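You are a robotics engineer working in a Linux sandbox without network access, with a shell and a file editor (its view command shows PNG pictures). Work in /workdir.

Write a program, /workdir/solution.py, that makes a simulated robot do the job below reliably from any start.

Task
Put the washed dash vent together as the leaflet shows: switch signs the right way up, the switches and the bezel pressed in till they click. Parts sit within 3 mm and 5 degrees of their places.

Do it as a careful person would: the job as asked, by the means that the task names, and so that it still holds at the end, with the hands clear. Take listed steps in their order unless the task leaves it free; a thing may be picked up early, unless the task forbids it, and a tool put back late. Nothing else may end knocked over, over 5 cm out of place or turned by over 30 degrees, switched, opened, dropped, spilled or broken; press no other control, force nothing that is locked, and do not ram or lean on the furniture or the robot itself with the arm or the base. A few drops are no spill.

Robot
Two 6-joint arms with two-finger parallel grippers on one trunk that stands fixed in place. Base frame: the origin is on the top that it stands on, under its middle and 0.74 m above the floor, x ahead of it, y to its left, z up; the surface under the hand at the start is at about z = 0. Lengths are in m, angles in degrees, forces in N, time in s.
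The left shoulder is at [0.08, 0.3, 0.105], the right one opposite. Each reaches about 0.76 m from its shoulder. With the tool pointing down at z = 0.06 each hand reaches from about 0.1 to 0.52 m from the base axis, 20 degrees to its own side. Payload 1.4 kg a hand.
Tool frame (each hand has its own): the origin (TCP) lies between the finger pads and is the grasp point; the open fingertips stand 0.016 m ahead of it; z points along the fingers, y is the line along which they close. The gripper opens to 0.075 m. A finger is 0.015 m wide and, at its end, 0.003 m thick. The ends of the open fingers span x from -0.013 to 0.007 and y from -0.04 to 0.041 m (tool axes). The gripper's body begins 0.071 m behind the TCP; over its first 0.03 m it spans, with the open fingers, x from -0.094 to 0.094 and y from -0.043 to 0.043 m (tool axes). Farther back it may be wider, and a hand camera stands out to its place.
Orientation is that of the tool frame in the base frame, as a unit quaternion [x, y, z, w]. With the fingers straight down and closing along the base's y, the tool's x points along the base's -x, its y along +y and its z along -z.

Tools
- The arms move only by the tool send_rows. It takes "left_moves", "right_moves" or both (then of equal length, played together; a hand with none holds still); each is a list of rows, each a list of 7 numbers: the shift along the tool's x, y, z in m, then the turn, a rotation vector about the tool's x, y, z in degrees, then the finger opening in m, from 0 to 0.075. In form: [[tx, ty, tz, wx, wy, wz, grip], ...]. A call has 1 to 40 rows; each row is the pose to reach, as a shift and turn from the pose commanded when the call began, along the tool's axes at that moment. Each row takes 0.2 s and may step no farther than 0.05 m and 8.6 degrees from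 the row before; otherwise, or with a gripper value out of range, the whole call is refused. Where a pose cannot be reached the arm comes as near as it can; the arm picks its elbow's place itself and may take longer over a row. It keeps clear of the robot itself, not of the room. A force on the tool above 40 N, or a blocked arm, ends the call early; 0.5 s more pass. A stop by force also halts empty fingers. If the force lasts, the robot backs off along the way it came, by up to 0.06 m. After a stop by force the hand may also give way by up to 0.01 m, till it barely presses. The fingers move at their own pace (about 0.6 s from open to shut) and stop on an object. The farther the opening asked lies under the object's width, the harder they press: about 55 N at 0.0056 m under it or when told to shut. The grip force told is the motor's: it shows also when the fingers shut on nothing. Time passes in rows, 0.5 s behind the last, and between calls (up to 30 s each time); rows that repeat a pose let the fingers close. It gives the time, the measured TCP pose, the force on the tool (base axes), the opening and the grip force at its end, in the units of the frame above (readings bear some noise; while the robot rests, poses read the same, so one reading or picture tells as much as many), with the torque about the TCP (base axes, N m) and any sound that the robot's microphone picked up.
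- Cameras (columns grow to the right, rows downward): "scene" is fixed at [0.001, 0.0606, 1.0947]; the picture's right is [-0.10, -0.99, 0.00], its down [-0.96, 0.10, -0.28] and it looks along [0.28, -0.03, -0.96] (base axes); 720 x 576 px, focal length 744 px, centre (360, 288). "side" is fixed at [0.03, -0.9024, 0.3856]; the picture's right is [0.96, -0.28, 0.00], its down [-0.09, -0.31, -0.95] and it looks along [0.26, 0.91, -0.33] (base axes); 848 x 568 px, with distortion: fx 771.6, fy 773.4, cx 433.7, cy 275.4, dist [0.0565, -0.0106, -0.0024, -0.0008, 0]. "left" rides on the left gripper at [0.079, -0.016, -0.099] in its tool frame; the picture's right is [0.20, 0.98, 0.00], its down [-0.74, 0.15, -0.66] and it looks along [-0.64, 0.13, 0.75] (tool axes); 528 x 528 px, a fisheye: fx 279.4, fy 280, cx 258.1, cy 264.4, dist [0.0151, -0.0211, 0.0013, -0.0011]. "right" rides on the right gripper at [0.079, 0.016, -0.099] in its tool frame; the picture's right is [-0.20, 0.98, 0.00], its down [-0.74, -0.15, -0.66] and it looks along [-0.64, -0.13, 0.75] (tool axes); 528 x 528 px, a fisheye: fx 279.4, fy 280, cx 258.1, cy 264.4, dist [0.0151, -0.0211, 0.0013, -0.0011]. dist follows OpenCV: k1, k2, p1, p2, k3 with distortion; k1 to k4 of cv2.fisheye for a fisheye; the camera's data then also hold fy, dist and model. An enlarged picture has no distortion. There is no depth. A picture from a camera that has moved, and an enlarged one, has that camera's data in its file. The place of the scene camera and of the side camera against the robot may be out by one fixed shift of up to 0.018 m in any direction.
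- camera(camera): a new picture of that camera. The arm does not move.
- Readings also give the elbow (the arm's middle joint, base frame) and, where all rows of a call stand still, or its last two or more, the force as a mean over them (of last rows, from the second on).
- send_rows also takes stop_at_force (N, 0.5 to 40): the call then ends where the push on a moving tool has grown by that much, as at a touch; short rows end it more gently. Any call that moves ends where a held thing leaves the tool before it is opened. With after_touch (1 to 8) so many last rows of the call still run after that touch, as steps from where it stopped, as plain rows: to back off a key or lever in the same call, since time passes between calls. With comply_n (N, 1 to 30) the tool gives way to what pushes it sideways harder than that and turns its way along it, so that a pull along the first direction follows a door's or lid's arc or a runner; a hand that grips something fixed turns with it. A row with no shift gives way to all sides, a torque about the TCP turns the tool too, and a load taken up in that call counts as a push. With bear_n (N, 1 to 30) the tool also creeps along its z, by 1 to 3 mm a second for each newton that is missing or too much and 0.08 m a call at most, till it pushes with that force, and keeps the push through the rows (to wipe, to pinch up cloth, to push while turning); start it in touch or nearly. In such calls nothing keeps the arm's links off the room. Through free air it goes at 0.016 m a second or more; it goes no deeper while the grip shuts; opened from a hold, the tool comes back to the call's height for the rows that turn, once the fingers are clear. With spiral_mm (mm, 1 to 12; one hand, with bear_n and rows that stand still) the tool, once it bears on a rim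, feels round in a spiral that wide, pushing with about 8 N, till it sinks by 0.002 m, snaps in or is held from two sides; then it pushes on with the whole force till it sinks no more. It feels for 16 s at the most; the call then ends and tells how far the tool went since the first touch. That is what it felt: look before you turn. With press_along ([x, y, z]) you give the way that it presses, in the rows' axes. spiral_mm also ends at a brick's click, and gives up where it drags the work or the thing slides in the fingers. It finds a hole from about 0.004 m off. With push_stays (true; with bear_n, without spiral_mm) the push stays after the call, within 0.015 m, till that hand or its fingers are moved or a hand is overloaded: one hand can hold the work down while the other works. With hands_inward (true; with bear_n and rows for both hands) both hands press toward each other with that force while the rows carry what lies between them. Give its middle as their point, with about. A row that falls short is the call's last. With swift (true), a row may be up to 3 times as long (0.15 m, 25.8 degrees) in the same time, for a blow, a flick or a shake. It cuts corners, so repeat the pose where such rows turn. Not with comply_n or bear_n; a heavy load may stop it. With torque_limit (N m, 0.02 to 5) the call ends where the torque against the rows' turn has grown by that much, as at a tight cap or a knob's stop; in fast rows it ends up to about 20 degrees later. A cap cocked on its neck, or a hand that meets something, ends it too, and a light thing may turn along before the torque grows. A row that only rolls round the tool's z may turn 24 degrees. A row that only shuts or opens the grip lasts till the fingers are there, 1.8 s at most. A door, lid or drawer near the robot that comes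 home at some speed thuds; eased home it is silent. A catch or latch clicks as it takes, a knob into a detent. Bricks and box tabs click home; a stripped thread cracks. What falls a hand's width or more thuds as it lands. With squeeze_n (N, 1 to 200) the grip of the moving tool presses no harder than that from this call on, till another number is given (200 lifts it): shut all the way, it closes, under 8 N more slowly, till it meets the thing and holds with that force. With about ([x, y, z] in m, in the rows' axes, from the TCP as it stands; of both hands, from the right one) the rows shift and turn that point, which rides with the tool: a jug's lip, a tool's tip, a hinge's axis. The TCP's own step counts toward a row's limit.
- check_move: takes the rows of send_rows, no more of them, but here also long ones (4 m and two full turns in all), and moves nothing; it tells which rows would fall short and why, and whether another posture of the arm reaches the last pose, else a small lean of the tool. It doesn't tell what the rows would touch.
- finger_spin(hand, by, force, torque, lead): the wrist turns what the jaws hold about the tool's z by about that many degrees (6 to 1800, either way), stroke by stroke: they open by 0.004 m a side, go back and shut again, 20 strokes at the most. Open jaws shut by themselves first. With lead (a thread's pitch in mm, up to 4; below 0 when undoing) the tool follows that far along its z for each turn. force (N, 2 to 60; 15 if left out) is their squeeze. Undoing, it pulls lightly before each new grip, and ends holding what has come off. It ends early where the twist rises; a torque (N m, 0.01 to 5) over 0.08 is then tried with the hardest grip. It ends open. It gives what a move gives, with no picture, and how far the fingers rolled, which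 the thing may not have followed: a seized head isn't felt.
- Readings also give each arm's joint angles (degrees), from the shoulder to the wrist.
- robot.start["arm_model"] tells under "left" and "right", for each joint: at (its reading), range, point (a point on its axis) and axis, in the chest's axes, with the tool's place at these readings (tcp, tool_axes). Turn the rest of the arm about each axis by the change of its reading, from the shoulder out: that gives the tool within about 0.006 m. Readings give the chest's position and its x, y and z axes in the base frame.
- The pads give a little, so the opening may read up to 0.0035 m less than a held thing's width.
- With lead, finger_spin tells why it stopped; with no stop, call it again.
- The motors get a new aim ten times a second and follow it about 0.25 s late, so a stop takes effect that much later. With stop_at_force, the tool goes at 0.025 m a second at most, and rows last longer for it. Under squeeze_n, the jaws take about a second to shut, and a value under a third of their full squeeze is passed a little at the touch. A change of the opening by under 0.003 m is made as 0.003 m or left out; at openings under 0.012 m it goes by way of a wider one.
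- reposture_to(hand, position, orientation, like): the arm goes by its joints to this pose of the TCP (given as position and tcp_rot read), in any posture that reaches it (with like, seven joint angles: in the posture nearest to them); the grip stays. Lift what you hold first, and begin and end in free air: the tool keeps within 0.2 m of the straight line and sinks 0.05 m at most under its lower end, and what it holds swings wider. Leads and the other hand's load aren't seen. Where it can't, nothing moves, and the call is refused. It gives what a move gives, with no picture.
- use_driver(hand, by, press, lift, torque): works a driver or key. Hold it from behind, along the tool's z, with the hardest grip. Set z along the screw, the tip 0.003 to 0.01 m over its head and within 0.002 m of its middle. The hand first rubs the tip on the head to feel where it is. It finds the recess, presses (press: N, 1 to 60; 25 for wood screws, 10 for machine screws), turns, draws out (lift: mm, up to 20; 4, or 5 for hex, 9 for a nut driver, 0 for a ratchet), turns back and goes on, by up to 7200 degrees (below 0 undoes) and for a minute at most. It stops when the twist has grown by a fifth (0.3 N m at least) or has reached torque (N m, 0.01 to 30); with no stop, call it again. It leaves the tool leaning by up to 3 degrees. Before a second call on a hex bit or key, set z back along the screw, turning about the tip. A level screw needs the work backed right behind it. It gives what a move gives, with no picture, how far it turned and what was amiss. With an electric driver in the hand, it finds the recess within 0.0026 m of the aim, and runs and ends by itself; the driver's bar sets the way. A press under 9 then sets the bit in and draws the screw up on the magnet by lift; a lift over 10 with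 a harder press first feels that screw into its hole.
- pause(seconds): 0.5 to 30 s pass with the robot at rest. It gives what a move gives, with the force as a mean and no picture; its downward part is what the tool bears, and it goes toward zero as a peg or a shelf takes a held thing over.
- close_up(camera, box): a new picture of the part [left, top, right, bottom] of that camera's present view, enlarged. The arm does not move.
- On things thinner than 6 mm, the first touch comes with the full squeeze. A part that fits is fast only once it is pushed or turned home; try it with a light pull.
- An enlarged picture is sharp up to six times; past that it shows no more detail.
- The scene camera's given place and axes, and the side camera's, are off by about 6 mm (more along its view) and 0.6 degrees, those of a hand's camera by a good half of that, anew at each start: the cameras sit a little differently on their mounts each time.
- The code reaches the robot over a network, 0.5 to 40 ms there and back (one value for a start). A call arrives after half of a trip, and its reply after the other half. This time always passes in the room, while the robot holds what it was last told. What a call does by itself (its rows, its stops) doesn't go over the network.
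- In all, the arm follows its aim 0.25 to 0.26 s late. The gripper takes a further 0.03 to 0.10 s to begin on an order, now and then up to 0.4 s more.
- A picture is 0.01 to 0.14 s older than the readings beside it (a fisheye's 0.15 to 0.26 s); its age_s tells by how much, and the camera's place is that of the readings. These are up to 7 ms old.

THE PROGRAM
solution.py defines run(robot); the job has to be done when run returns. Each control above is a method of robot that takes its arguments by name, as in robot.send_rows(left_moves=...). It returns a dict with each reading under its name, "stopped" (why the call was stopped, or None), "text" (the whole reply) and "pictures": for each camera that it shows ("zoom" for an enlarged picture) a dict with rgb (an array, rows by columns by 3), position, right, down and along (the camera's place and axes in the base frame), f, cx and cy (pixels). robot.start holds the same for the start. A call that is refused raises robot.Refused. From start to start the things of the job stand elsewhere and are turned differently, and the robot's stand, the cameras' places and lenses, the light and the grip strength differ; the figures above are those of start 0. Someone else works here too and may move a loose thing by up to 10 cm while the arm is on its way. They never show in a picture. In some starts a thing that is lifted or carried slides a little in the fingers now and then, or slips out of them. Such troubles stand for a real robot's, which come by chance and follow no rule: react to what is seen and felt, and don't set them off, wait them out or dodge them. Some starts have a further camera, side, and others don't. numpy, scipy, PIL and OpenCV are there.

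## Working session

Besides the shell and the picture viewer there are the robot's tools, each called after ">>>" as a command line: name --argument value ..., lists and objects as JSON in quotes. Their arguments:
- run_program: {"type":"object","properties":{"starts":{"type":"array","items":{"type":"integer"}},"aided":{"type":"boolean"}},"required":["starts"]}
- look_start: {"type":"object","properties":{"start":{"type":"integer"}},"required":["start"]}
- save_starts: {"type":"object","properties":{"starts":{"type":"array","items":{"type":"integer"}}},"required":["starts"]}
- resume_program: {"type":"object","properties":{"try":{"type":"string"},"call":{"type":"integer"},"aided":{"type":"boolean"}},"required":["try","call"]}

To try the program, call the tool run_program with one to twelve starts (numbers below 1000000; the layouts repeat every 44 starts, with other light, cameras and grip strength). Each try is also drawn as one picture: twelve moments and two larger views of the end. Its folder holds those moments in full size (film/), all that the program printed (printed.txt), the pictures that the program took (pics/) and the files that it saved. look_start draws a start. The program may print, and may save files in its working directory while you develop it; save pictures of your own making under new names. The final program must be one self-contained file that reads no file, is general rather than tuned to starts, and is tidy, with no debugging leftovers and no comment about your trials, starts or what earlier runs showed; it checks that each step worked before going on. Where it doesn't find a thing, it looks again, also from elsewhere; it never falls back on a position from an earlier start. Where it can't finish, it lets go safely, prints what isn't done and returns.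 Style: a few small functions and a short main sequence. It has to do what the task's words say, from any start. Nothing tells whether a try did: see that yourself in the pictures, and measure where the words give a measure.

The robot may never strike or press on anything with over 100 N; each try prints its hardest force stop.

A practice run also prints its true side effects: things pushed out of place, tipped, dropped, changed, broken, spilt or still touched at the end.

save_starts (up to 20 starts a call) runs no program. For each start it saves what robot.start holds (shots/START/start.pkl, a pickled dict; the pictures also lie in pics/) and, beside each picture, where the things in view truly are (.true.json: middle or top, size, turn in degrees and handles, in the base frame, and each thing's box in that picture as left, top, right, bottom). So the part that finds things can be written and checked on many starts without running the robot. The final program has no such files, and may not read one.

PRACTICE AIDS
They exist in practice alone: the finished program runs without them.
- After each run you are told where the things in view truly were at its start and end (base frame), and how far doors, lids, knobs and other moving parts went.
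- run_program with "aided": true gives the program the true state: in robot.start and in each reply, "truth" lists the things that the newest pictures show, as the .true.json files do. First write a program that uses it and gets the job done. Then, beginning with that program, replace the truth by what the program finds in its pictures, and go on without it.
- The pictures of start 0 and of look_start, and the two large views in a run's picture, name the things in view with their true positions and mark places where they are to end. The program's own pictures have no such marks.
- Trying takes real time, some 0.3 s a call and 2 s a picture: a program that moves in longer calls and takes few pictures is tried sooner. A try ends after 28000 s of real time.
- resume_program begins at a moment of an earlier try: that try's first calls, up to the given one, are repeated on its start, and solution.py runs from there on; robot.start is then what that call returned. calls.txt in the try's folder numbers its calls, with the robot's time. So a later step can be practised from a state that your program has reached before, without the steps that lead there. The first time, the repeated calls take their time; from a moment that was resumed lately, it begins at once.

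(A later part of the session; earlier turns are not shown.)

```bash
cd /workdir && cat src/h_plan.py src/i_survey.py src/j_bench.py
```

```text
# ---------------------------------------------------------------- choosing grips

SLACK = 6       # how far each finger stands off a part before it closes
SET_DOWN, HAND_OVER = 4.0, 4.0      # what those detours cost


def strain(arm, joints):
    """What a posture costs: more near the joints' ends and with the arm stretched."""
    room = arm.chain.room(joints)
    return np.where(room > 3, np.maximum(1.5 - room / 12, 0) ** 2 + np.maximum(2 - joints[..., 2] / 25, 0) ** 2, np.inf)


def levelled(tools):
    """The tools, turned about their pinch so that the fingers are side by side; and by how much."""
    tilts = np.degrees(np.arcsin(tools[:, 2, 1]))
    pinches = tools[:, :3, 3] + PINCH * tools[:, :3, 2]
    axes = rotation(unit(np.cross((0, 0, 1), tools[:, :3, 1])) * tilts[:, None]) @ tools[:, :3, :3]
    return pose(pinches - PINCH * axes[:, :, 2], axes), tilts


def stances(arm, ground, shape, frames, grips):
    """For parts at these poses, each with its grip: the cost, the tool's pose, and how high above it the way is free."""
    tools, tilts = levelled(frames @ grips["pose"])
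    costs = strain(arm, arm.solve(tools)) + (tilts / 12) ** 2 + 2.5 * (1 + tools[:, 2, 2]) + grips["price"]
    lifts = np.zeros(len(tools))
    for width in np.unique(grips["width"]):
        rows = np.flatnonzero(np.isfinite(costs) & (grips["width"] == width))
        for some in np.array_split(rows, len(rows) // 500 + 1):
            tips, body = (place(tools[some], points) for points in hand_points(round(width + 2 * SLACK)))
            rise, part = np.maximum(-ground.clearance(tips, 2), 0), place(frames[some], shape.corners)
            tools[some, 2, 3] += rise
            costs[some] += np.where((rise < 4.5) & (ground.clearance(body, 7) + rise > 7), rise / 4, np.inf)
            costs[some] += 1.5 * (ground.clearance(tips, 5) + rise < -3) + (ground.clearance(body, MARGIN) < MARGIN)
            lowest = np.minimum(tips[..., 2].min(axis=1), part[..., 2].min(axis=1))
            lifts[some] = MARGIN + 4 - np.min([*(ground.clearance(points, MARGIN + 3) for points in (tips, body, part)),
                                               tips[..., 2].min(axis=1) - part[..., 2].max(axis=1), lowest - LOOSE], axis=0)
    rows = np.flatnonzero(np.isfinite(costs))
    if len(rows):
        above = arm.solve(pose(np.outer(lifts[rows], (0, 0, 1))) @ tools[rows])
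        costs[rows] += np.where(arm_clear(arm, ground, arm.solve(tools[rows])) > 0, strain(arm, above) + lifts[rows] / 60, np.inf)
    return costs, tools, lifts


def efforts(arms, ground, shape, frames, grips):
    """What it costs to take up or put down a part: by arm, pose of the part, and grip."""
    axes = frames[:, None, 2, :3, None] * grips["pose"][None, :, :3, :3]
    stations, ways = np.nonzero((axes[..., 2].sum(axis=-1) < -0.5) & (abs(axes[..., 1].sum(axis=-1)) < 0.45))
    costs = np.full((2, len(frames), len(grips)), np.inf)
    for number, arm in enumerate(arms if len(ways) else ()):
        costs[number, stations, ways] = stances(arm, ground, shape, frames[stations], grips[ways])[0]
    return costs


def free_spots(arms, ground, size):
    """A few places where the table is bare, within good reach of both arms or of one."""
    grid = np.array([(x, y, 0.0) for x in range(-200, 200, 15) for y in range(-540, 541, 15)])
    grid = grid[(ground.clearance(grid[:, None], size) >= 0) & (place(inv(arms[0].base), grid)[:, 0] > 90)]
    off = [abs(norm(grid - place(arm.stand(), arm.chain.points[0] * (1, 1, 0)), axis=1) - 300) for arm in arms]
    spots = []
    for costs in (np.maximum(*off), np.maximum(*off), *(one + 0.1 * two for one, two in (off, off[::-1]))):
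        spots += [spot for spot in grid[np.argsort(costs)] if all(norm(spot - other) > 70 for other in spots)][:1]
    return spots


def table_poses(arms, ground, kind):
    """Poses in which a part can be put down for a new grip."""
    size = int(norm(kind.shape.corners[:, :2], axis=1).max()) + 18
    rests = kind.rests if kind.name.endswith("switch") else kind.rests[:1]
    if kind.name.endswith("vane"):
        rests = rests @ kind.twins
    return np.array([shift(*spot) @ turn(z=yaw) @ rest for spot in free_spots(arms, ground, size)
                     for yaw in range(0, 360, 20) for rest in rests]).reshape(-1, 4, 4)


@functools.cache
def swept_hand(width):
    """The solids that a hand sweeps as it comes up to a part and closes on it."""
    wide = width + 2 * SLACK
    swept = [np.vstack(pair) for pair in zip(fingers(width), fingers(wide))] + hand_body(wide)
    return [Block(np.vstack([corners, corners - (0, 0, 60)])) for corners in swept]


def hands_fit(one, two):
    """Whether two hands can hold a part at once by these grips."""
    for first, second in ((one, two), (two, one)):
        tips, body = (place(inv(first["pose"]) @ second["pose"], points) for points in hand_points(round(second["width"] + 2 * SLACK)))
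        for number, block in enumerate(swept_hand(first["width"])):
            if block.depth(tips).max() > (-4 if number < 4 else -10) or block.depth(body).max() > -10:
                return False
    return True


def air_efforts(arms, ground, grips):
    """Poses of a part in the air between the arms, and what they cost by arm, pose and grip."""
    middle = place(arms[0].stand(), (290, 0, 190))
    frames = pose(middle, Rotation.random(400, random_state=1).as_matrix())
    costs = np.full((2, len(frames), len(grips)), np.inf)
    for number, arm in enumerate(arms):
        tools = frames[:, None] @ grips["pose"]
        rows = (tools[..., 1, 2] * arm.sign < -0.25) & (tools[..., 2, 2] < 0.2) & (tools[..., 0, 2] > -0.3)
        joints = arm.solve(tools[rows])
        clear = (arm_clear(arm, ground, joints) > 0) & (ground.clearance(place(tools[rows], np.vstack(hand_body(40))), 50) > 30)
        behind = strain(arm, arm.solve(tools[rows] @ shift(z=-90)))
        costs[number][rows] = np.where(clear, strain(arm, joints) + behind + np.maximum(tools[rows][:, 2, 2] + 0.5, 0), np.inf)
    return frames, costs + grips["price"]


class Step:
    """Which arm is to hold a part by which grip, and what comes next: "seat", "table" or "hand" at a pose."""

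    def __init__(self, arm, grip, action, frame, next_grip=None):
        self.arm, self.grip, self.action, self.frame, self.next_grip = arm, grip, action, frame, next_grip


def plan(arms, ground, part, grips, starts, goals):
    """The first step of the cheapest way to one of the goal poses; starts is the cost of each arm's first grip."""
    direct = efforts(arms, ground, part.shape, goals, grips) + np.where(grips["seats"], 0, np.inf)
    ahead = direct.min(axis=1)
    if (starts + ahead).min() < starts.min() + ahead.min() + SET_DOWN:
        side, way = np.unravel_index((starts + ahead).argmin(), starts.shape)
        return Step(arms[side], grips[way], "seat", goals[direct[side, :, way].argmin()])
    spots = table_poses(arms, ground, part.kind)
    table, (places, air) = efforts(arms, ground, part.shape, spots, grips), air_efforts(arms, ground, grips)
    meet = np.array([(air[0, :, way, None] + air[1]).min(axis=0) for way in range(len(grips))])
    meet[np.isfinite(meet) & ~fitting_pairs(part.kind, grips, np.isfinite(meet))] = np.inf
    for _ in range(4):
        by_table = table + (table + ahead[:, None]).min(axis=(0, 2))[:, None] + SET_DOWN
        by_hand = np.array([meet + ahead[1], meet.T + ahead[0]]) + HAND_OVER
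        options = np.array([direct.min(axis=1), by_table.min(axis=1, initial=np.inf), by_hand.min(axis=2)])
        ahead = options.min(axis=0)
    action, side, way = np.unravel_index((options + starts).argmin(), options.shape)
    note("plan", part.kind.name, "cost %.1f" % (options + starts).min(), "first %.1f" % starts[side, way])
    if np.isinf(options[action, side, way] + starts[side, way]):
        raise Setback(f"no grip gets the {part.kind.name} to its place")
    if action == 0:
        return Step(arms[side], grips[way], "seat", goals[direct[side, :, way].argmin()])
    if action == 1:
        return Step(arms[side], grips[way], "table", spots[by_table[side, :, way].argmin()])
    taken = by_hand[side, way].argmin()
    return Step(arms[side], grips[way], "hand", places[(air[side, :, way] + air[1 - side, :, taken]).argmin()], grips[taken])


def fitting_pairs(kind, grips, wanted):
    """For the wanted pairs of grips, whether two hands can use them at once."""
    fits = np.zeros(wanted.shape, bool)
    known = kind.__dict__.setdefault("pairs", {})
    for one, two in zip(*np.nonzero(np.triu(wanted | wanted.T))):
        if (one, two) not in known or two >= len(kind.grips):
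            known[one, two] = hands_fit(grips[one], grips[two])
        fits[one, two] = fits[two, one] = known[one, two]
    return fits

# ---------------------------------------------------------------- finding the parts

MAP = np.stack(np.meshgrid(np.arange(-340, 480, 2.0), np.arange(-630, 630, 2.0), 12, indexing="ij"), axis=-1)[:, :, 0]
TINTS = np.array([[1 / 3, 1, 0], [1 / 3, -1, 1], [1 / 3, 0, -1]], np.float32)
GREYS = np.array([(0, 0, 0), (-1, 0, 0)])
LIKELY, CERTAIN = 0.3, 0.65    # scores of a part's fit


def map_cell(points):
    return np.round((points - MAP[0, 0])[..., :2] / 2).astype(np.int32)


class SceneCamera:
    """The fixed camera. It finds its own pose in the work frame from the housing and the racks."""

    def __init__(self, robot):
        self.robot = robot
        self.take(Picture(robot.start["pictures"]["scene"]))

    def take(self, picture):
        guesses = [inv(picture.pose) @ shift(x, y) for x in (220, 300) for y in range(-200, 201, 80)]
        self.wide, self.fit = picture, search_edges(picture, FIXTURES, guesses, 0.065 * picture.focal[0],
                                                    spread(100, 100, 15, 1, 1, 3), scale=2, tries=6)

    def eye(self):
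        return inv(self.fit.frame)

    def look(self, points=None):
        if points is not None:
            return enlarged(self.robot, "scene", self.wide, place(self.fit.frame, points))
        self.take(Picture(self.robot.camera(camera="scene")["pictures"]["scene"]))
        return self.wide

    def base(self):
        """The pose of the robot's base in the work frame."""
        return upright(self.eye() @ inv(self.wide.pose))

    def leaflet(self):
        """The pose of the leaflet's stand in the work frame."""
        guesses = [self.fit.frame @ shift(260, y, 2) @ turn(z=yaw) @ LEANING for y in (-30, 90) for yaw in range(-16, 17, 4)]
        return upright(self.eye() @ search_edges(self.wide, LEAFLET, guesses, 60, spread(50, 80, 50, 10, 5, 10), scale=2, tries=6).frame)


class Overview:
    """A camera's whole view as a map of the table, in tints against the table's own."""

    def __init__(self, camera, hiding):
        picture = camera.look()
        self.camera, self.zooms, self.back = camera, [], inv(camera.eye())
        points = place(self.back, MAP)
        tints = np.log(picture.sample(picture.project(points))) @ TINTS
        self.open = (picture.inside(picture.project(points)) & (points[..., 2] > 50)).astype(np.uint8)
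        near = tints[(self.open > 0) & (norm(MAP[..., :2] / (1, 2), axis=-1) < 300)]
        self.hide(hiding)
        self.table = np.median(near[near[:, 0] >= np.median(near[:, 0])], axis=0)
        self.tints = tints - self.table
        levels = np.clip(self.tints * 50 + 150, 0, 255).astype(np.uint8)
        self.odd = np.minimum(norm(levels - cv2.medianBlur(levels, 13).astype(np.float32), axis=-1) / 8, 1) ** 2

    def hide(self, bodies):
        """Leaves out what these convex bodies hide."""
        eye = inv(self.back)[:3, 3]
        for corners in bodies:
            shadow = eye + (corners - eye) * (eye[2] - MAP[0, 0, 2]) / np.maximum(eye[2] - corners[:, 2:], 10)
            cv2.fillConvexPoly(self.open, cv2.convexHull(map_cell(shadow)[:, ::-1].copy()), 0)

    def spots(self, kind):
        """The places of a kind's tint, the likeliest first."""
        likely = kind.matches(self.tints) * self.open * (self.odd if kind.matches(GREYS).any() else 1)
        likely = cv2.GaussianBlur(likely.astype(np.float32), (0, 0), norm(np.ptp(kind.shape.solids[0].corners, axis=0)[:2]) / 7)
        peaks = np.argwhere((likely == cv2.dilate(likely, np.ones((21, 21)))) & (likely > 0.02))
        return [MAP[tuple(peak)] * (1, 1, 0) for peak in sorted(peaks, key=lambda peak: -likely[tuple(peak)])]

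    def zoom(self, points):
        """An enlarged picture that shows these points."""
        for picture in self.zooms:
            if picture.inside(picture.project(place(self.back, points))).all():
                return picture
        self.zooms.append(self.camera.look(points))
        return self.zooms[-1]

    def examine(self, kind, guesses, reach, others):
        """The part that fits best within reach mm of the guessed poses, and how well its edges and its tint agree."""
        points = place(np.array(guesses), kind.shape.corners).reshape(-1, 3)
        picture = self.zoom(box(*zip(points.min(axis=0) - (8, 8, 0), points.max(axis=0) + (8, 8, 0))))
        doubt = level_doubt(self.back, reach, reach, 1.2, 6, 6, 8)
        reach *= picture.focal[0] / norm(place(self.back, points.mean(axis=0)))
        fit = search_edges(picture, kind.shape, self.back @ guesses, reach, doubt,
                           [(shape, self.back @ frame) for shape, frame in others], tries=6)
        corners = kind.shape.solids[0].corners
        skin = picture.project(place(fit.frame, 0.75 * corners + 0.25 * corners.mean(axis=0)))
        tinted = kind.matches(np.log(picture.sample(skin[None])) @ TINTS - self.table).mean()
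        part = Part(kind, inv(self.back) @ fit.frame)
        part.score = fit.score * min(1, tinted / 0.5) * min(1, fit.count / len(kind.shape.points) / 0.15)
        note("   examine", kind.name, part.frame[:3, 3], "support %.2f %.2f tint %.2f count %.2f" % (fit.support, fit.least, tinted, fit.count / len(kind.shape.points)))
        return part

    def find(self, kind, count, known):
        """Up to that many more parts of a kind: in the racks, and then wherever its tint shows."""
        others, found = [(FIXTURES, np.eye(4))] + [(part.shape, part.frame) for part in known], []
        for home in kind.homes:
            if self.open[tuple(map_cell(home[:3, 3]))]:
                part = self.examine(kind, home @ EITHER_WAY, 3, others)
                part.frame = min(home @ EITHER_WAY, key=lambda frame: norm(gap(frame, part.frame)))
                part.score *= 2
                found = distinct(found + [part], known)
        for spot in self.spots(kind)[:count + 6]:
            if sum(part.score > CERTAIN for part in found) < count:
                found = distinct(found + [self.examine(kind, lying_at(kind, spot), 40 if kind is FRONT else 16, others)], known)
        for part in found[:count]:
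            self.hide([place(part.frame, solid.corners) for solid in part.shape.solids if kind is not FRONT])
        return found[:count]


def lying_at(kind, spot):
    """The poses in which a part may lie at a place."""
    height = RACK_TOP * any(rack.under(spot[None]) for rack in RACKS.solids)
    return (shift(*spot[:2], height) @ EVERY_WAY[:, None] @ kind.rests).reshape(-1, 4, 4)


def distinct(found, known):
    """The likely parts, best first, without those that lie in a better or a known one."""
    kept = []
    for part in sorted(found, key=lambda part: -part.score):
        middle = place(part.frame, part.shape.corners.mean(axis=0, keepdims=True))
        inside = [solid.depth(place(inv(other.frame), middle))[0] > -5 for other in known + kept
                  if other.kind is not FRONT for solid in other.shape.solids]
        if part.score > LIKELY and not any(inside):
            kept.append(part)
    return kept

# ---------------------------------------------------------------- the bench

LOOKOUTS = [(-90, 90), (110, 90), (0, 380), (250, 300), (-170, 200), (0, 0)]     # where each hand looks, on its own side


class Bench:
    """The robot, and what it knows of the things on the table."""

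    def __init__(self, robot):
        self.scene, self.arms, self.parts = SceneCamera(robot), [Arm(robot, side) for side in ("left", "right")], []
        self.base, self.leaflet = self.scene.base(), self.scene.leaflet()
        for arm in self.arms:
            arm.base = self.base

    def other(self, arm):
        return self.arms[arm is self.arms[0]]

    def lying(self, without=None):
        """The parts that no hand holds."""
        return [part for part in self.parts if part not in (without, *(arm.load for arm in self.arms))]

    def ground(self, without=None):
        fixed = [(SURROUNDS, np.eye(4)), (TRUNK, self.base), (LEAFLET_STAND, self.leaflet)]
        return Ground(fixed + [(part.shape, part.frame) for part in self.lying(without)])

    def go(self, arm, joints):
        if arm.chain.room(joints) < 1:
            raise Setback(f"the {arm.side} arm can't reach there")
        arm.travel(route(arm, self.other(arm), self.ground(), joints))

    def park(self, arm):
        if np.abs(arm.joints - PARKED).max() > 5:
            self.go(arm, PARKED)

    def visit(self, arm, tool):
        """Takes a hand to a pose, with the other arm out of its way, and finds where it truly is."""
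        self.park(self.other(arm))
        self.go(arm, arm.solve(tool))
        if arm.mounted < 0.7 and not arm.load:
            arm.find_mount()
        self.locate(arm)

    def overlook(self, arm, x, y):
        """Takes a hand to where its camera has a good view of a place on the table."""
        tools = np.array([shift(x, y) @ yaw @ turn(y=180 - tilt) @ shift(-40, 0, -170) for yaw in EVERY_WAY for tilt in (0, 15, 30)])
        ground, joints = self.ground(), arm.solve(tools)
        clear = np.minimum(ground.clearance(place(tools, bulk(arm)), 40) - 30, arm_clear(arm, ground, joints)) > 0
        costs = np.where(clear, strain(arm, joints) + 5 * tools[:, 2, 2] + abs(joints[:, 5]) / 300, np.inf)
        if np.isinf(costs.min()):
            raise Setback(f"the {arm.side} hand can't look there")
        self.visit(arm, tools[costs.argmin()])

    def locate(self, arm):
        """Corrects an arm's errors from where its camera sees the housing and the racks."""
        picture, expected, hiding = arm.look(), inv(arm.eye()), self.hiding(arm)
        doubt = 4 * arm.doubt_at(np.eye(4)) + spread(1, 1, 1, 0.05, 0.05, 0.05)
        fit = search_edges(picture, FIXTURES, [expected], 12, doubt, hiding, 2, 2)
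        if fit.support < 0.72 and len(picture.edges_of(FIXTURES, expected, hiding)[0]) > 300:
            guesses = [turn(*turned) @ expected for turned in itertools.product((-4, 0, 4), (-4, 0, 4), range(-9, 10, 3))]
            wider = search_edges(picture, FIXTURES, guesses, 30, spread(30, 30, 20, 6, 6, 6), hiding, 2, 8)
            note("  locate wider %.2f %.2f" % (fit.support, wider.support))
            if wider.support > max(fit.support + 0.1, 0.7):
                fit, arm.doubt = wider, arm.doubt + FIRST_DOUBT / 4
        before = arm.tool()
        if fit.support > 0.62 and fit.least > 0.4 and fit.count > 60:
            arm.learn(fit)
        note("  locate", arm.side, "%.2f %.2f" % (fit.support, fit.least), fit.count, gap(before, arm.tool()))

    def hiding(self, arm, without=None):
        """The things that may hide something from a hand's camera, with their poses in its frame."""
        near = [part for part in self.lying(without) if norm(part.frame[:2, 3] - arm.tool()[:2, 3]) < 130]
        held = [(arm.load.shape, inv(arm.hold["pose"] @ arm.mount))] if arm.load not in (None, without) else []
        other = self.other(arm)
        return [(part.shape, inv(arm.eye()) @ part.frame) for part in near] + held + [
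            (hand_shape(round(other.opening)), inv(arm.eye()) @ other.tool())]

    def calibrate(self, arm):
        """Finds a hand's camera on its hand, and the arm's errors over the housing."""
        arm.grip = 40
        for x, y in ((0, 160), (-20, 0)):
            self.overlook(arm, x, arm.sign * y)

    def search(self, camera, wanted):
        """Looks through a camera for the parts that are still missing."""
        bodies = [box(100, 294, (0, TOP)), box(50, 336, (0, 27)), place(self.leaflet @ LEANING, LEAFLET.corners)]
        bodies += [place(self.base, solid.corners) for solid in TRUNK.solids[1:]]
        bodies += [middle + box(*[1.4 * size] * 3) for arm in self.arms if arm is not camera for middle, size in zip(arm.balls(arm.joints), BALLS)]
        overview = Overview(camera, bodies)
        for kind in KINDS:
            if count := wanted.count(kind) - sum(part.kind is kind and not part.seated for part in self.parts):
                self.parts += overview.find(kind, count, self.lying())
        note("survey", [(part.kind.name[:4], *part.frame[:3, 3].round().astype(int).tolist(), round(float(part.score), 2)) for part in self.lying() if not part.seated])

    def survey(self, wanted):
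        """Finds the loose parts anew. If the first that is wanted doesn't show, the hands go and look."""
        self.parts = [part for part in self.parts if part.seated or part not in self.lying()]
        for arm in self.arms:
            self.park(arm)
        self.search(self.scene, wanted)
        for (x, y), arm in itertools.product(LOOKOUTS, self.arms):
            if self.loose(wanted[0]):
                return
            with contextlib.suppress(Setback):
                self.overlook(arm, x, arm.sign * y)
                self.search(arm, wanted)

    def loose(self, kind):
        return [part for part in self.parts if part.kind is kind and not part.seated]
```

```bash
cd /workdir && cat src/k_skills.py src/l_main.py x_dev.py x_r1.py x_r2.py
```

```text
# ---------------------------------------------------------------- taking and putting

def around(points, margin):
    """The corners of a box that holds these points with a margin."""
    return box(*zip(points.min(axis=0) - margin, points.max(axis=0) + margin))


def at_home(part):
    return any(norm((part.frame - home)[:3, 3]) < 2.5 for home in part.kind.homes)


def sight(bench, arm, part, off):
    """Finds a part again with a hand's camera. It may lie that many mm from where it was seen."""
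    picture, back = arm.look(around(place(part.frame, part.shape.corners), off + 5)), inv(arm.eye())
    hiding = bench.hiding(arm, part) + [(HOUSING if abs(part.frame[:2, 3] / (50, 147)).max() < 1 else FIXTURES, back)]
    reach, axes = off * picture.focal[0] / norm((back @ part.frame)[:3, 3]), pose(axes=part.frame[:3, :3])
    aloft, play = part not in bench.lying(), 0.7 if at_home(part) else off
    doubt = told_in(axes, spread(play, play, *((off, 5, 5) if aloft else (0.6, 2.5, 2.5)), play)) + 4 * arm.doubt_at(part.frame)
    guesses = [back @ part.frame @ inv(axes) @ turn(z=yaw * play) @ axes for yaw in (0, -0.6, 0.6)]
    fit = search_edges(picture, part.shape, guesses, reach, doubt, hiding)
    if off > 5 and not aloft and fit.score < 0.7:
        middle = place(part.frame, part.shape.corners.mean(axis=0))
        other = search_edges(picture, part.shape, back @ lying_at(part.kind, middle), reach, spread(5, 5, 5, 8, 8, 8), hiding, tries=6)
        note("  sight any %.2f %.2f" % (other.support, other.least))
        fit = other if other.score > fit.score + 0.12 else fit
    note("  sight", part.kind.name, "%.2f %.2f" % (fit.support, fit.least), fit.count, np.r_[(inv(back) @ fit.frame - part.frame)[:3, 3], gap(part.frame, inv(back) @ fit.frame)[3:]], vs(part, inv(back) @ fit.frame))
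    snap("sight", picture, [(part.shape, fit.frame)], hiding, back=back, guess=part.frame, off=off, kind=part.kind.name)
    if fit.support < 0.35:
        raise Setback(f"the {part.kind.name} is not where it was")
    part.frame = inv(back) @ fit.frame


def check_hold(arm, picture=None):
    """Finds how a part lies in the fingers: as it was taken, unless it has plainly slid."""
    shape, in_tool, back = arm.load.shape, inv(arm.taken), inv(arm.mount)
    picture = picture or arm.look(around(place(arm.tool() @ in_tool, shape.corners), 8))
    doubt = told_in(shift(z=-PINCH) @ in_tool, spread(1.5, 0.5, 1.5, 1.5, 2.5, 1))
    fit = search_edges(picture, shape, [back @ in_tool], 9, doubt, tries=2)
    if fit.score < 0.7:
        guesses = [back @ shift(z=PINCH) @ turn(y=slid) @ shift(z=-PINCH) @ in_tool for slid in range(-42, 43, 6)]
        slid = search_edges(picture, shape, guesses, 45, told_in(shift(z=-PINCH) @ in_tool, spread(4, 0.5, 4, 1.5, 5, 1)))
        note("  hold wider %.2f %.2f" % (slid.support, slid.least))
        if slid.score > max(fit.score + 0.15, 0.6):
            fit, arm.taken = slid, inv(arm.mount @ slid.frame)
    note("  hold %.2f %.2f" % (fit.support, fit.least), fit.count, gap(np.eye(4), shift(z=-PINCH) @ arm.mount @ fit.frame @ inv(in_tool) @ shift(z=PINCH)), "op %.1f" % arm.opening, vs(arm.load, arm.eye() @ fit.frame))
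    snap("hold", picture, [(shape, fit.frame)], mount=arm.mount, taken=inv(in_tool), eye=arm.eye(), kind=arm.load.kind.name)
    if fit.support > 0.35:
        arm.hold["pose"] = inv(arm.mount @ fit.frame)


def stance(bench, arm, part, frame, grip):
    """The tool's pose for a part at a pose, and how high above that the way is free."""
    costs, tools, lifts = stances(arm, bench.ground(part), part.shape, frame[None], np.array([grip]))
    if np.isinf(costs[0]):
        raise Setback(f"the {arm.side} hand has no room at the {part.kind.name}")
    return tools[0], lifts[0]


def close_on(arm, part, grip):
    arm.set_grip(0)
    note("  closed %.1f of %.1f" % (arm.opening, grip["width"]))
    if not max(grip["width"] - 4, 1.2) < arm.opening < grip["width"] + 2.5:
        arm.set_grip(grip["width"] + 2 * SLACK)
        raise Setback(f"the {arm.side} hand missed the {part.kind.name}")
    slid = gap(grip["pose"], inv(part.frame) @ arm.tool()) * (1, 0, 1, 0, 1, 0)
    arm.load, arm.hold = part, grip.copy()
    arm.hold["pose"] = arm.taken = grip["pose"] @ twist(slid)


def let_go(arm, slack=SLACK):
    part, arm.load = arm.load, None
    part.frame = arm.tool() @ inv(arm.hold["pose"])
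    arm.set_grip(arm.hold["width"] + 2 * slack)


def rise(arm, height):
    start = arm.tool()
    arm.glide(shift(z=min(height, 18)) @ start)
    if height > 20:
        arm.glide(shift(z=height) @ start, 20)


def pick(bench, arm, part, grip):
    note("pick", part.kind.name, arm.side, part.frame[:3, 3], "width", grip["width"], "tool z", (part.frame @ grip["pose"])[:3, 2] * 10)
    arm.grip = grip["width"] + 2 * SLACK
    tool, lift = stance(bench, arm, part, part.frame, grip)
    bench.visit(arm, shift(z=lift) @ tool)
    sight(bench, arm, part, 12)
    tool, lift = stance(bench, arm, part, part.frame, grip)
    above = place(part.frame, part.shape.corners)[:, 2].max() + 8 - place(tool, (0, 0, 16))[2]
    arm.reach(shift(z=min(above, lift)) @ tool, 12)
    sight(bench, arm, part, 4)
    tool, lift = stance(bench, arm, part, part.frame, grip)
    arm.reach(tool)
    if (floor := bench.ground(part).clearance(place(arm.tool(), hand_points(round(arm.opening))[0]), 1)) < 5 and grip["floor"]:
        arm.glide(shift(z=-floor - 2.5) @ arm.tool())
    close_on(arm, part, grip)
    rise(arm, lift)
    check_hold(arm)


def put_down(bench, arm, frame):
    note("put down", arm.load.kind.name, frame[:3, 3])
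    part = arm.load
    lift = stance(bench, arm, part, frame, arm.hold)[1]
    bench.visit(arm, shift(z=lift) @ frame @ arm.hold["pose"])
    check_hold(arm)
    tool = stance(bench, arm, part, frame, arm.hold)[0]
    arm.reach(shift(z=12) @ tool, 12)
    arm.glide(shift(z=-2.5) @ tool, 4)
    let_go(arm)
    part.frame = frame
    rise(arm, lift)


def hand_over(bench, giver, frame, grip):
    note("hand over", giver.load.kind.name, "from", giver.side)
    part, taker = giver.load, bench.other(giver)
    bench.visit(giver, frame @ giver.hold["pose"])
    check_hold(giver)
    part.frame, taker.grip = giver.tool() @ inv(giver.hold["pose"]), grip["width"] + 2 * SLACK
    bench.go(taker, taker.solve(part.frame @ grip["pose"] @ shift(z=-90)))
    bench.locate(taker)
    for off, behind in ((16, 25), (4, 0)):
        sight(bench, taker, part, off)
        taker.reach(part.frame @ grip["pose"] @ shift(z=-behind), 10 if behind else 6)
    close_on(taker, part, grip)
    let_go(giver)
    giver.glide(giver.tool() @ shift(z=-20))
    giver.glide(giver.tool() @ shift(z=-70), 15)
    bench.park(giver)
    check_hold(taker)


# ---------------------------------------------------------------- seating

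def aim_at(bench, arm, goal):
    """Looks at the held part and the housing together; tells how far the part is from a pose."""
    corners = place(np.array([goal, arm.tool() @ inv(arm.hold["pose"])]), arm.load.shape.corners).reshape(-1, 3)
    picture = arm.look(around(np.vstack([corners, goal[:3, 3] + box(70, 70, 0)]), 8))
    check_hold(arm, picture)
    fit = fit_edges(picture, HOUSING, inv(arm.eye()), 4 * arm.doubt_at(np.eye(4)) + spread(0.5, 0.5, 0.5, 0.05, 0.05, 0.05),
                    bench.hiding(arm), (12, 6, 3, 2))
    before = arm.tool()
    if fit.support > 0.5:
        arm.learn(fit)
    note("  aim %.2f" % fit.support, fit.count, "learnt", gap(before, arm.tool()), "off", gap(goal, arm.tool() @ inv(arm.hold["pose"])))
    snap("aim", picture, [(HOUSING, fit.frame)], bench.hiding(arm))
    return gap(goal, arm.tool() @ inv(arm.hold["pose"]))


def offer(bench, arm, mouth, height):
    """Lowers the held part into the mouth of its place; lifts and tries again where it lands on the rim."""
    for _ in range(5):
        arm.reach(shift(z=height) @ mouth @ arm.hold["pose"], 12)
        arm.settle(shift(z=height) @ mouth @ arm.hold["pose"])
        aim_at(bench, arm, mouth)
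        arm.glide(mouth @ arm.hold["pose"], 4)
        off = aim_at(bench, arm, mouth)
        if off[2] < 4 and norm(off[:2]) < 3.5:
            return off
    raise Setback(f"the {arm.load.kind.name} doesn't go in")


def depth_of(bench, arm, part, seat):
    """Looks for a part in or over its seat, and tells how far from the seat it is."""
    picture, back = arm.look(around(place(seat, part.shape.corners), 16)), inv(arm.eye())
    hiding = bench.hiding(arm, part)
    housing = fit_edges(picture, HOUSING, back, 4 * arm.doubt_at(np.eye(4)) + spread(0.5, 0.5, 0.5, 0.05, 0.05, 0.05),
                        hiding + [(part.shape, back @ seat)], (12, 6, 3, 2))
    back = housing.frame if housing.support > 0.5 else back
    fits = [fit_edges(picture, part.shape, back @ shift(z=up) @ seat, spread(0.5, 0.5, 2, 2, 1, 0.5), hiding + [(HOUSING, back)], (6, 3, 2))
            for up in np.arange(-8, part.kind.travel + 4, 4)]
    fit = max(fits, key=lambda fit: fit.score)
    part.frame = inv(back) @ fit.frame
    note("  depth house %.2f" % housing.support, " ".join("%.0f" % (100 * one.score) for one in fits), "->", gap(seat, part.frame), fit.count, vs(part))
    snap("depth", picture, [(part.shape, fit.frame)], hiding + [(HOUSING, back)], back=back, seat=seat, kind=part.kind.name)
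    return gap(seat, part.frame)


def drop_in(bench, arm, seat, mouth):
    """Lets a vane go over its slots and nudges it to both sides, so that it drops."""
    part = arm.load
    offer(bench, arm, mouth, 20)
    let_go(arm, 4)
    start = arm.tool()
    depth_of(bench, arm, part, seat)
    for side in (1, -1, 0):
        arm.glide(start @ shift(y=side * 7), 2)
    depth_of(bench, arm, part, seat)


def press(arm, force):
    """Presses straight down, harder and harder, till it clicks or that force is reached; then eases off."""
    start, down = arm.aim, arm.base[:3, :3].T @ (0, 0, -1)
    for depth in range(6, 73, 6):
        stopped = arm.send([arm.chain.solve(pose(down * depth) @ arm.chain.forward(start))] * 3)
        note("  press", depth, arm.force, arm.tool()[:3, 3], "PD", arm.joints.round(3).tolist(), (arm.aim - arm.joints).round(3).tolist(), arm.force.tolist(), arm.reply[arm.side + "_moment"])
        if stopped or "click" in arm.reply["text"] or arm.force[2] > force:
            break
    clicked = "click" in arm.reply["text"]
    arm.send(arm.spaced([arm.aim, start, start], 20))
    return clicked


def feel_in(bench, arm, seat, mouth):
    """Sets a part on the mouth of its place, and feels round till it sinks in."""
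    part = arm.load
    arm.reach(shift(z=8) @ mouth @ arm.hold["pose"], 12)
    arm.settle(shift(z=8) @ mouth @ arm.hold["pose"])
    aim_at(bench, arm, mouth)
    arm.glide(shift(z=-7) @ mouth @ arm.hold["pose"], 3)
    if aim_at(bench, arm, mouth)[2] > -3:
        if not arm.send([arm.aim] * 3, bear_n=6, spiral_mm=3, press_along=(-arm.tool()[2, :3]).tolist()):
            arm.send([arm.solve(shift(z=-15) @ arm.tool())], stop_at_force=1)
        aim_at(bench, arm, mouth)
    arm.glide(shift(z=-2) @ seat @ arm.hold["pose"], 3)
    aim_at(bench, arm, seat)
    if part.kind is not THUMBWHEEL and part.kind is not FRONT:
        press(arm, 33)
        aim_at(bench, arm, seat)
    let_go(arm, 4)


def fit_in(bench, arm, seat, mouth):
    part = arm.load
    note("seat", part.kind.name, arm.side, mouth[:3, 3], "tool z", (mouth @ arm.hold["pose"])[:3, 2] * 10)
    lift = stance(bench, arm, part, mouth, arm.hold)[1]
    bench.visit(arm, shift(z=lift) @ mouth @ arm.hold["pose"])
    aim_at(bench, arm, mouth)
    (drop_in if part.kind.name.endswith("vane") else feel_in)(bench, arm, seat, mouth)
    rise(arm, 35)
    depth_of(bench, arm, part, seat)
    part.frame, part.seated, arm.grip = seat, True, 60
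    bench.overlook(arm, *seat[:2, 3])
    off = depth_of(bench, arm, part, seat)
    part.frame = seat
    for x, y in {FRONT: ((40, 118), (-40, -118), (-40, 118), (40, -118), (45, 0)), LOCK_SWITCH: ((-27, 0), (0, 0), (27, 0))}.get(part.kind, ()):
        keep(bench)
        arm.grip = 0
        tools = np.array([shift(x, y, seat[2, 3]) @ yaw @ turn(y=180 - tilt) @ shift(z=-16) for yaw in EVERY_WAY for tilt in (0, 15)])
        tool = tools[(strain(arm, arm.solve(tools)) + 20 * tools[:, 2, 2] + abs(arm.solve(tools)[:, 5]) / 300).argmin()]
        bench.visit(arm, shift(z=30) @ tool)
        arm.reach(shift(z=5) @ tool)
        arm.glide(tool)
        note("poke", x, y, press(arm, 33))
        rise(arm, 30)

# ---------------------------------------------------------------- the job

ACROSS = turn(z=90)
JOB = [*((SHORT, shift(0, y, 42.8)) for y in (86, 48, -48, -86)),
       *((SLIDER, shift(0, y, 72.5) @ ACROSS) for y in (67, -67)),
       *((LONG, shift(x, y, 72.5) @ ACROSS) for y in (67, -67) for x in (23, -23)),
       *((THUMBWHEEL, shift(0, y, 66)) for y in (131, -131)),
       (HAZARD_SWITCH, shift(27, 0, 81)), (DEMISTER_SWITCH, shift(0, 0, 81)), (LOCK_SWITCH, shift(-27, 0, 81)),
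       (FRONT, shift(z=75.5))]


def next_step(bench, part, mouth):
    ground, grips = bench.ground(part), part.kind.grips
    if part in bench.lying():
        starts = efforts(bench.arms, ground, part.shape, part.frame[None], grips)[:, 0]
    else:
        holder = next(arm for arm in bench.arms if arm.load is part)
        grips = np.append(grips, holder.hold)
        starts = np.full((2, len(grips)), np.inf)
        starts[bench.arms.index(holder), -1] = 0
    return plan(bench.arms, ground, part, grips, starts, mouth @ part.kind.twins)


def install(bench, part, seat):
    """Takes a part to its seat, by as many changes of grip as it needs."""
    for _ in range(8):
        step = next_step(bench, part, shift(z=part.kind.travel) @ seat)
        if step.arm.load is not part:
            pick(bench, step.arm, part, step.grip)
        elif step.action == "table":
            put_down(bench, step.arm, step.frame)
        elif step.action == "hand":
            hand_over(bench, step.arm, step.frame, step.next_grip)
        else:
            return fit_in(bench, step.arm, shift(z=-part.kind.travel) @ step.frame, step.frame)
    raise Setback(f"the {part.kind.name} doesn't get to its place")


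def withdraw(bench):
    """After a setback, lifts each hand clear and finds out whether it still holds its part."""
    for arm in bench.arms:
        arm.send([arm.aim])
        if arm.load and arm.opening < max(arm.hold["width"] - 4, 1.2):
            arm.load = None
        if (room := bench.ground().clearance(place(arm.tool(), bulk(arm)), MARGIN)) < MARGIN:
            with contextlib.suppress(Setback):
                rise(arm, min(MARGIN + 10 - room, 60))


def complete(bench, steps):
    """Does the first of these steps, and tells whether it is done."""
    kind, seat = steps[0]
    for attempt in range(6):
        try:
            held = [arm.load for arm in bench.arms if arm.load]
            if not held and (attempt or not bench.loose(kind)):
                bench.survey([kind for kind, _ in steps])
            if not (parts := held or bench.loose(kind)):
                raise Setback(f"no {kind.name} is to be seen")
            install(bench, parts[attempt // 2 % len(parts)], seat)
            return True
        except (Setback, bench.scene.robot.Refused) as trouble:
            note("SETBACK", trouble, traceback.extract_tb(trouble.__traceback__)[-2].name)
            print(f"{kind.name}: {trouble}")
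            withdraw(bench)
    return False
import os, time, pickle, sys, traceback
np.set_printoptions(precision=1, suppress=True, linewidth=200)
_log=open('log.txt','w'); _clock=[0.0]; _t0=time.time(); _truth=[[]]; _W=[None]; _n=[0]
def note(*a): print('%6.1f'%_clock[0],*a,file=_log,flush=True)
sys.stderr=_log
ALL=[SHORT]*4+[SLIDER]*2+[LONG]*4+[THUMBWHEEL]*2+[HAZARD_SWITCH,DEMISTER_SWITCH,LOCK_SWITCH,FRONT]
class Spy:
    def __init__(s,robot):
        s.robot,s.start,s.Refused=robot,robot.start,robot.Refused; _truth[0]=T=robot.start.get('truth',[])
        for nm,dy,ds in (('short vane',275,(-30,2,34,66)),('long vane',-275,(-20,12,76,140))):
            for t in T:
                if t['name']==nm and t['tilt']==0 and _W[0] is None:
                    c=np.array(t['centre'])*1000; xs=[c[0]-d for d in ds if abs((c[0]-d-20+25)%50-25)<1.5 and 200<c[0]-d<330]
                    if xs: _W[0]=np.array([xs[0],c[1]+dy,0])
    def __getattr__(s,name):
        def call(**k):
            r=getattr(s.robot,name)(**k); _n[0]+=1; _clock[0]=r.get('clock',_clock[0])
            if r.get('truth') and r.get('pictures'): _truth[0]=r['truth']
            if name=='send_rows':
                extra={a:b for a,b in k.items() if 'moves' not in a}
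                if r['stopped'] or 'bear_n' in extra or any(w in r['text'] for w in ('click','thud','sound','heard')):
                    note('   CALL',_n[0],extra and list(extra),r['stopped'],'|',' / '.join(l[:260] for l in r['text'].splitlines() if not l.startswith(('left_','right_','chest','clock','truth')))[:500])
            return r
        return call
def true_of(part,frame=None):
    if _W[0] is None: return None
    frame=part.frame if frame is None else frame; cs=part.shape.corners; mid=place(frame,(cs.max(0)+cs.min(0))/2)
    T=[t for t in _truth[0] if t['name'].endswith(part.kind.name) and 'centre' in t]
    if not T: return None
    t=min(T,key=lambda t:norm(np.array(t['centre'])*1000-_W[0]-mid)); c=np.array(t['centre'])*1000-_W[0]
    return dict(centre=c,err=mid-c,tilt=t['tilt'],yaw=t['yaw'],mytilt=np.degrees(np.arccos(np.clip(frame[2,2],-1,1))))
def vs(part,frame=None):
    t=true_of(part,frame)
    return '' if t is None else 'TRUE %s err %s tilt %d/%d yaw %d'%(t['centre'].round(),t['err'],t['tilt'],t['mytilt'],t['yaw'])
def _draw(pic, items, others=()):
    im=np.clip(255*(pic.rgb[:,:,::-1]/255.)**0.7,0,255).astype(np.uint8).copy()
    for k,(shape,frame) in enumerate(items):
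        for u in pic.edges_of(shape,frame,others,most=250)[1]:
            cv2.circle(im,(int(round(u[0]*16)),int(round(u[1]*16))),10,[(0,255,0),(255,0,255)][k%2],-1,cv2.LINE_AA,4)
    return im
_snaps=[0]
def _name(shape):
    for k,v in globals().items():
        if v is shape: return k
def snap(name,pic,items,others=(),**keep):
    _snaps[0]+=1; tag='s%03d_%s'%(_snaps[0],name); print('         [%s]'%tag,file=_log,flush=True)
    cv2.imwrite(tag+'.jpg',_draw(pic,items,others))
    if keep: pickle.dump(dict(keep,png=cv2.imencode('.png',pic.rgb)[1],blocked=cv2.imencode('.png',pic.blocked)[1],focal=pic.focal,centre=pic.centre,fisheye=pic.fisheye,
        items=[(_name(s),f) for s,f in items],others=[(_name(s),f) for s,f in others if _name(s)],truth=_truth[0],W=_W[0]),open(tag+'.pkl','wb'))
def _flat(o):
    if isinstance(o,(Kind,Shape)): return ('G',_name(o))
    if isinstance(o,Spy): return ('S',)
    return None
def keep(bench):
    memo={}
    def enc(o):
        if _flat(o): return _flat(o)
        if isinstance(o,list): return ('L',[enc(x) for x in o])
        if type(o).__name__ in ('Bench','Arm','Chain','Part','SceneCamera','Picture','Fit'):
            if id(o) in memo: return ('R',id(o))
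            memo[id(o)]=1; return ('O',type(o).__name__,id(o),{k:enc(v) for k,v in o.__dict__.items() if k not in('maps','reply')})
        return ('V',o)
    pickle.dump((enc(bench),_W[0]),open('state_%d.pkl'%_n[0],'wb')); note('state',_n[0])
def restore(robot,path):
    memo={}
    def dec(e):
        if e[0]=='G': return globals()[e[1]]
        if e[0]=='S': return robot
        if e[0]=='L': return [dec(x) for x in e[1]]
        if e[0]=='R': return memo[e[1]]
        if e[0]=='V': return e[1]
        o=memo[e[2]]=object.__new__(globals()[e[1]]); o.__dict__.update({k:dec(v) for k,v in e[3].items()}); return o
    e,_W[0]=pickle.load(open(path,'rb')); _n[0]=int(path.split('_')[-1][:-4]); return dec(e)
def run(robot):
    robot=Spy(robot); b=Bench(robot)
    for a in b.arms: b.calibrate(a)
    for i in range(len(JOB)):
        if not complete(b,JOB[i:]): break
        note('done',i,'real %.0f'%(time.time()-_t0)); keep(b)
def run(robot):
    robot=Spy(robot); b=restore(robot,'/workdir/runs/022_start1/state_687.pkl'); arm=b.arms[1]; arm.grip=0
    for x,y in ((-27,0),(27,0)):
        tools = np.array([shift(x, y, 81) @ yaw @ turn(y=180 - tilt) @ shift(z=-16) for yaw in EVERY_WAY for tilt in (0, 15)])
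        tool = tools[(strain(arm, arm.solve(tools)) + 20 * tools[:, 2, 2] + abs(arm.solve(tools)[:, 5]) / 300).argmin()]
        b.visit(arm, shift(z=30) @ tool); arm.reach(shift(z=5) @ tool); arm.glide(tool)
        start, down = arm.aim, np.array((0,0,-1))
        for depth in range(0, 73, 8):
            arm.send([arm.chain.solve(pose(down * depth) @ arm.chain.forward(start))] * 3); r=arm.reply
            t=robot.camera(camera='right')['truth']
            print(depth,arm.force,[x['foot_top_z'][1] for x in t if 'switch' in x['name']],[l for l in r['text'].splitlines() if not any(l.startswith(s+'_'+k) for s in('left','right') for k in('pos','tcp','ft','mom','open','fing','joint','elbow','mean')) and not l.startswith(('chest','clock','truth','right joints'))])
        arm.send(arm.spaced([arm.aim, start, start], 20)); rise(arm,30)
```

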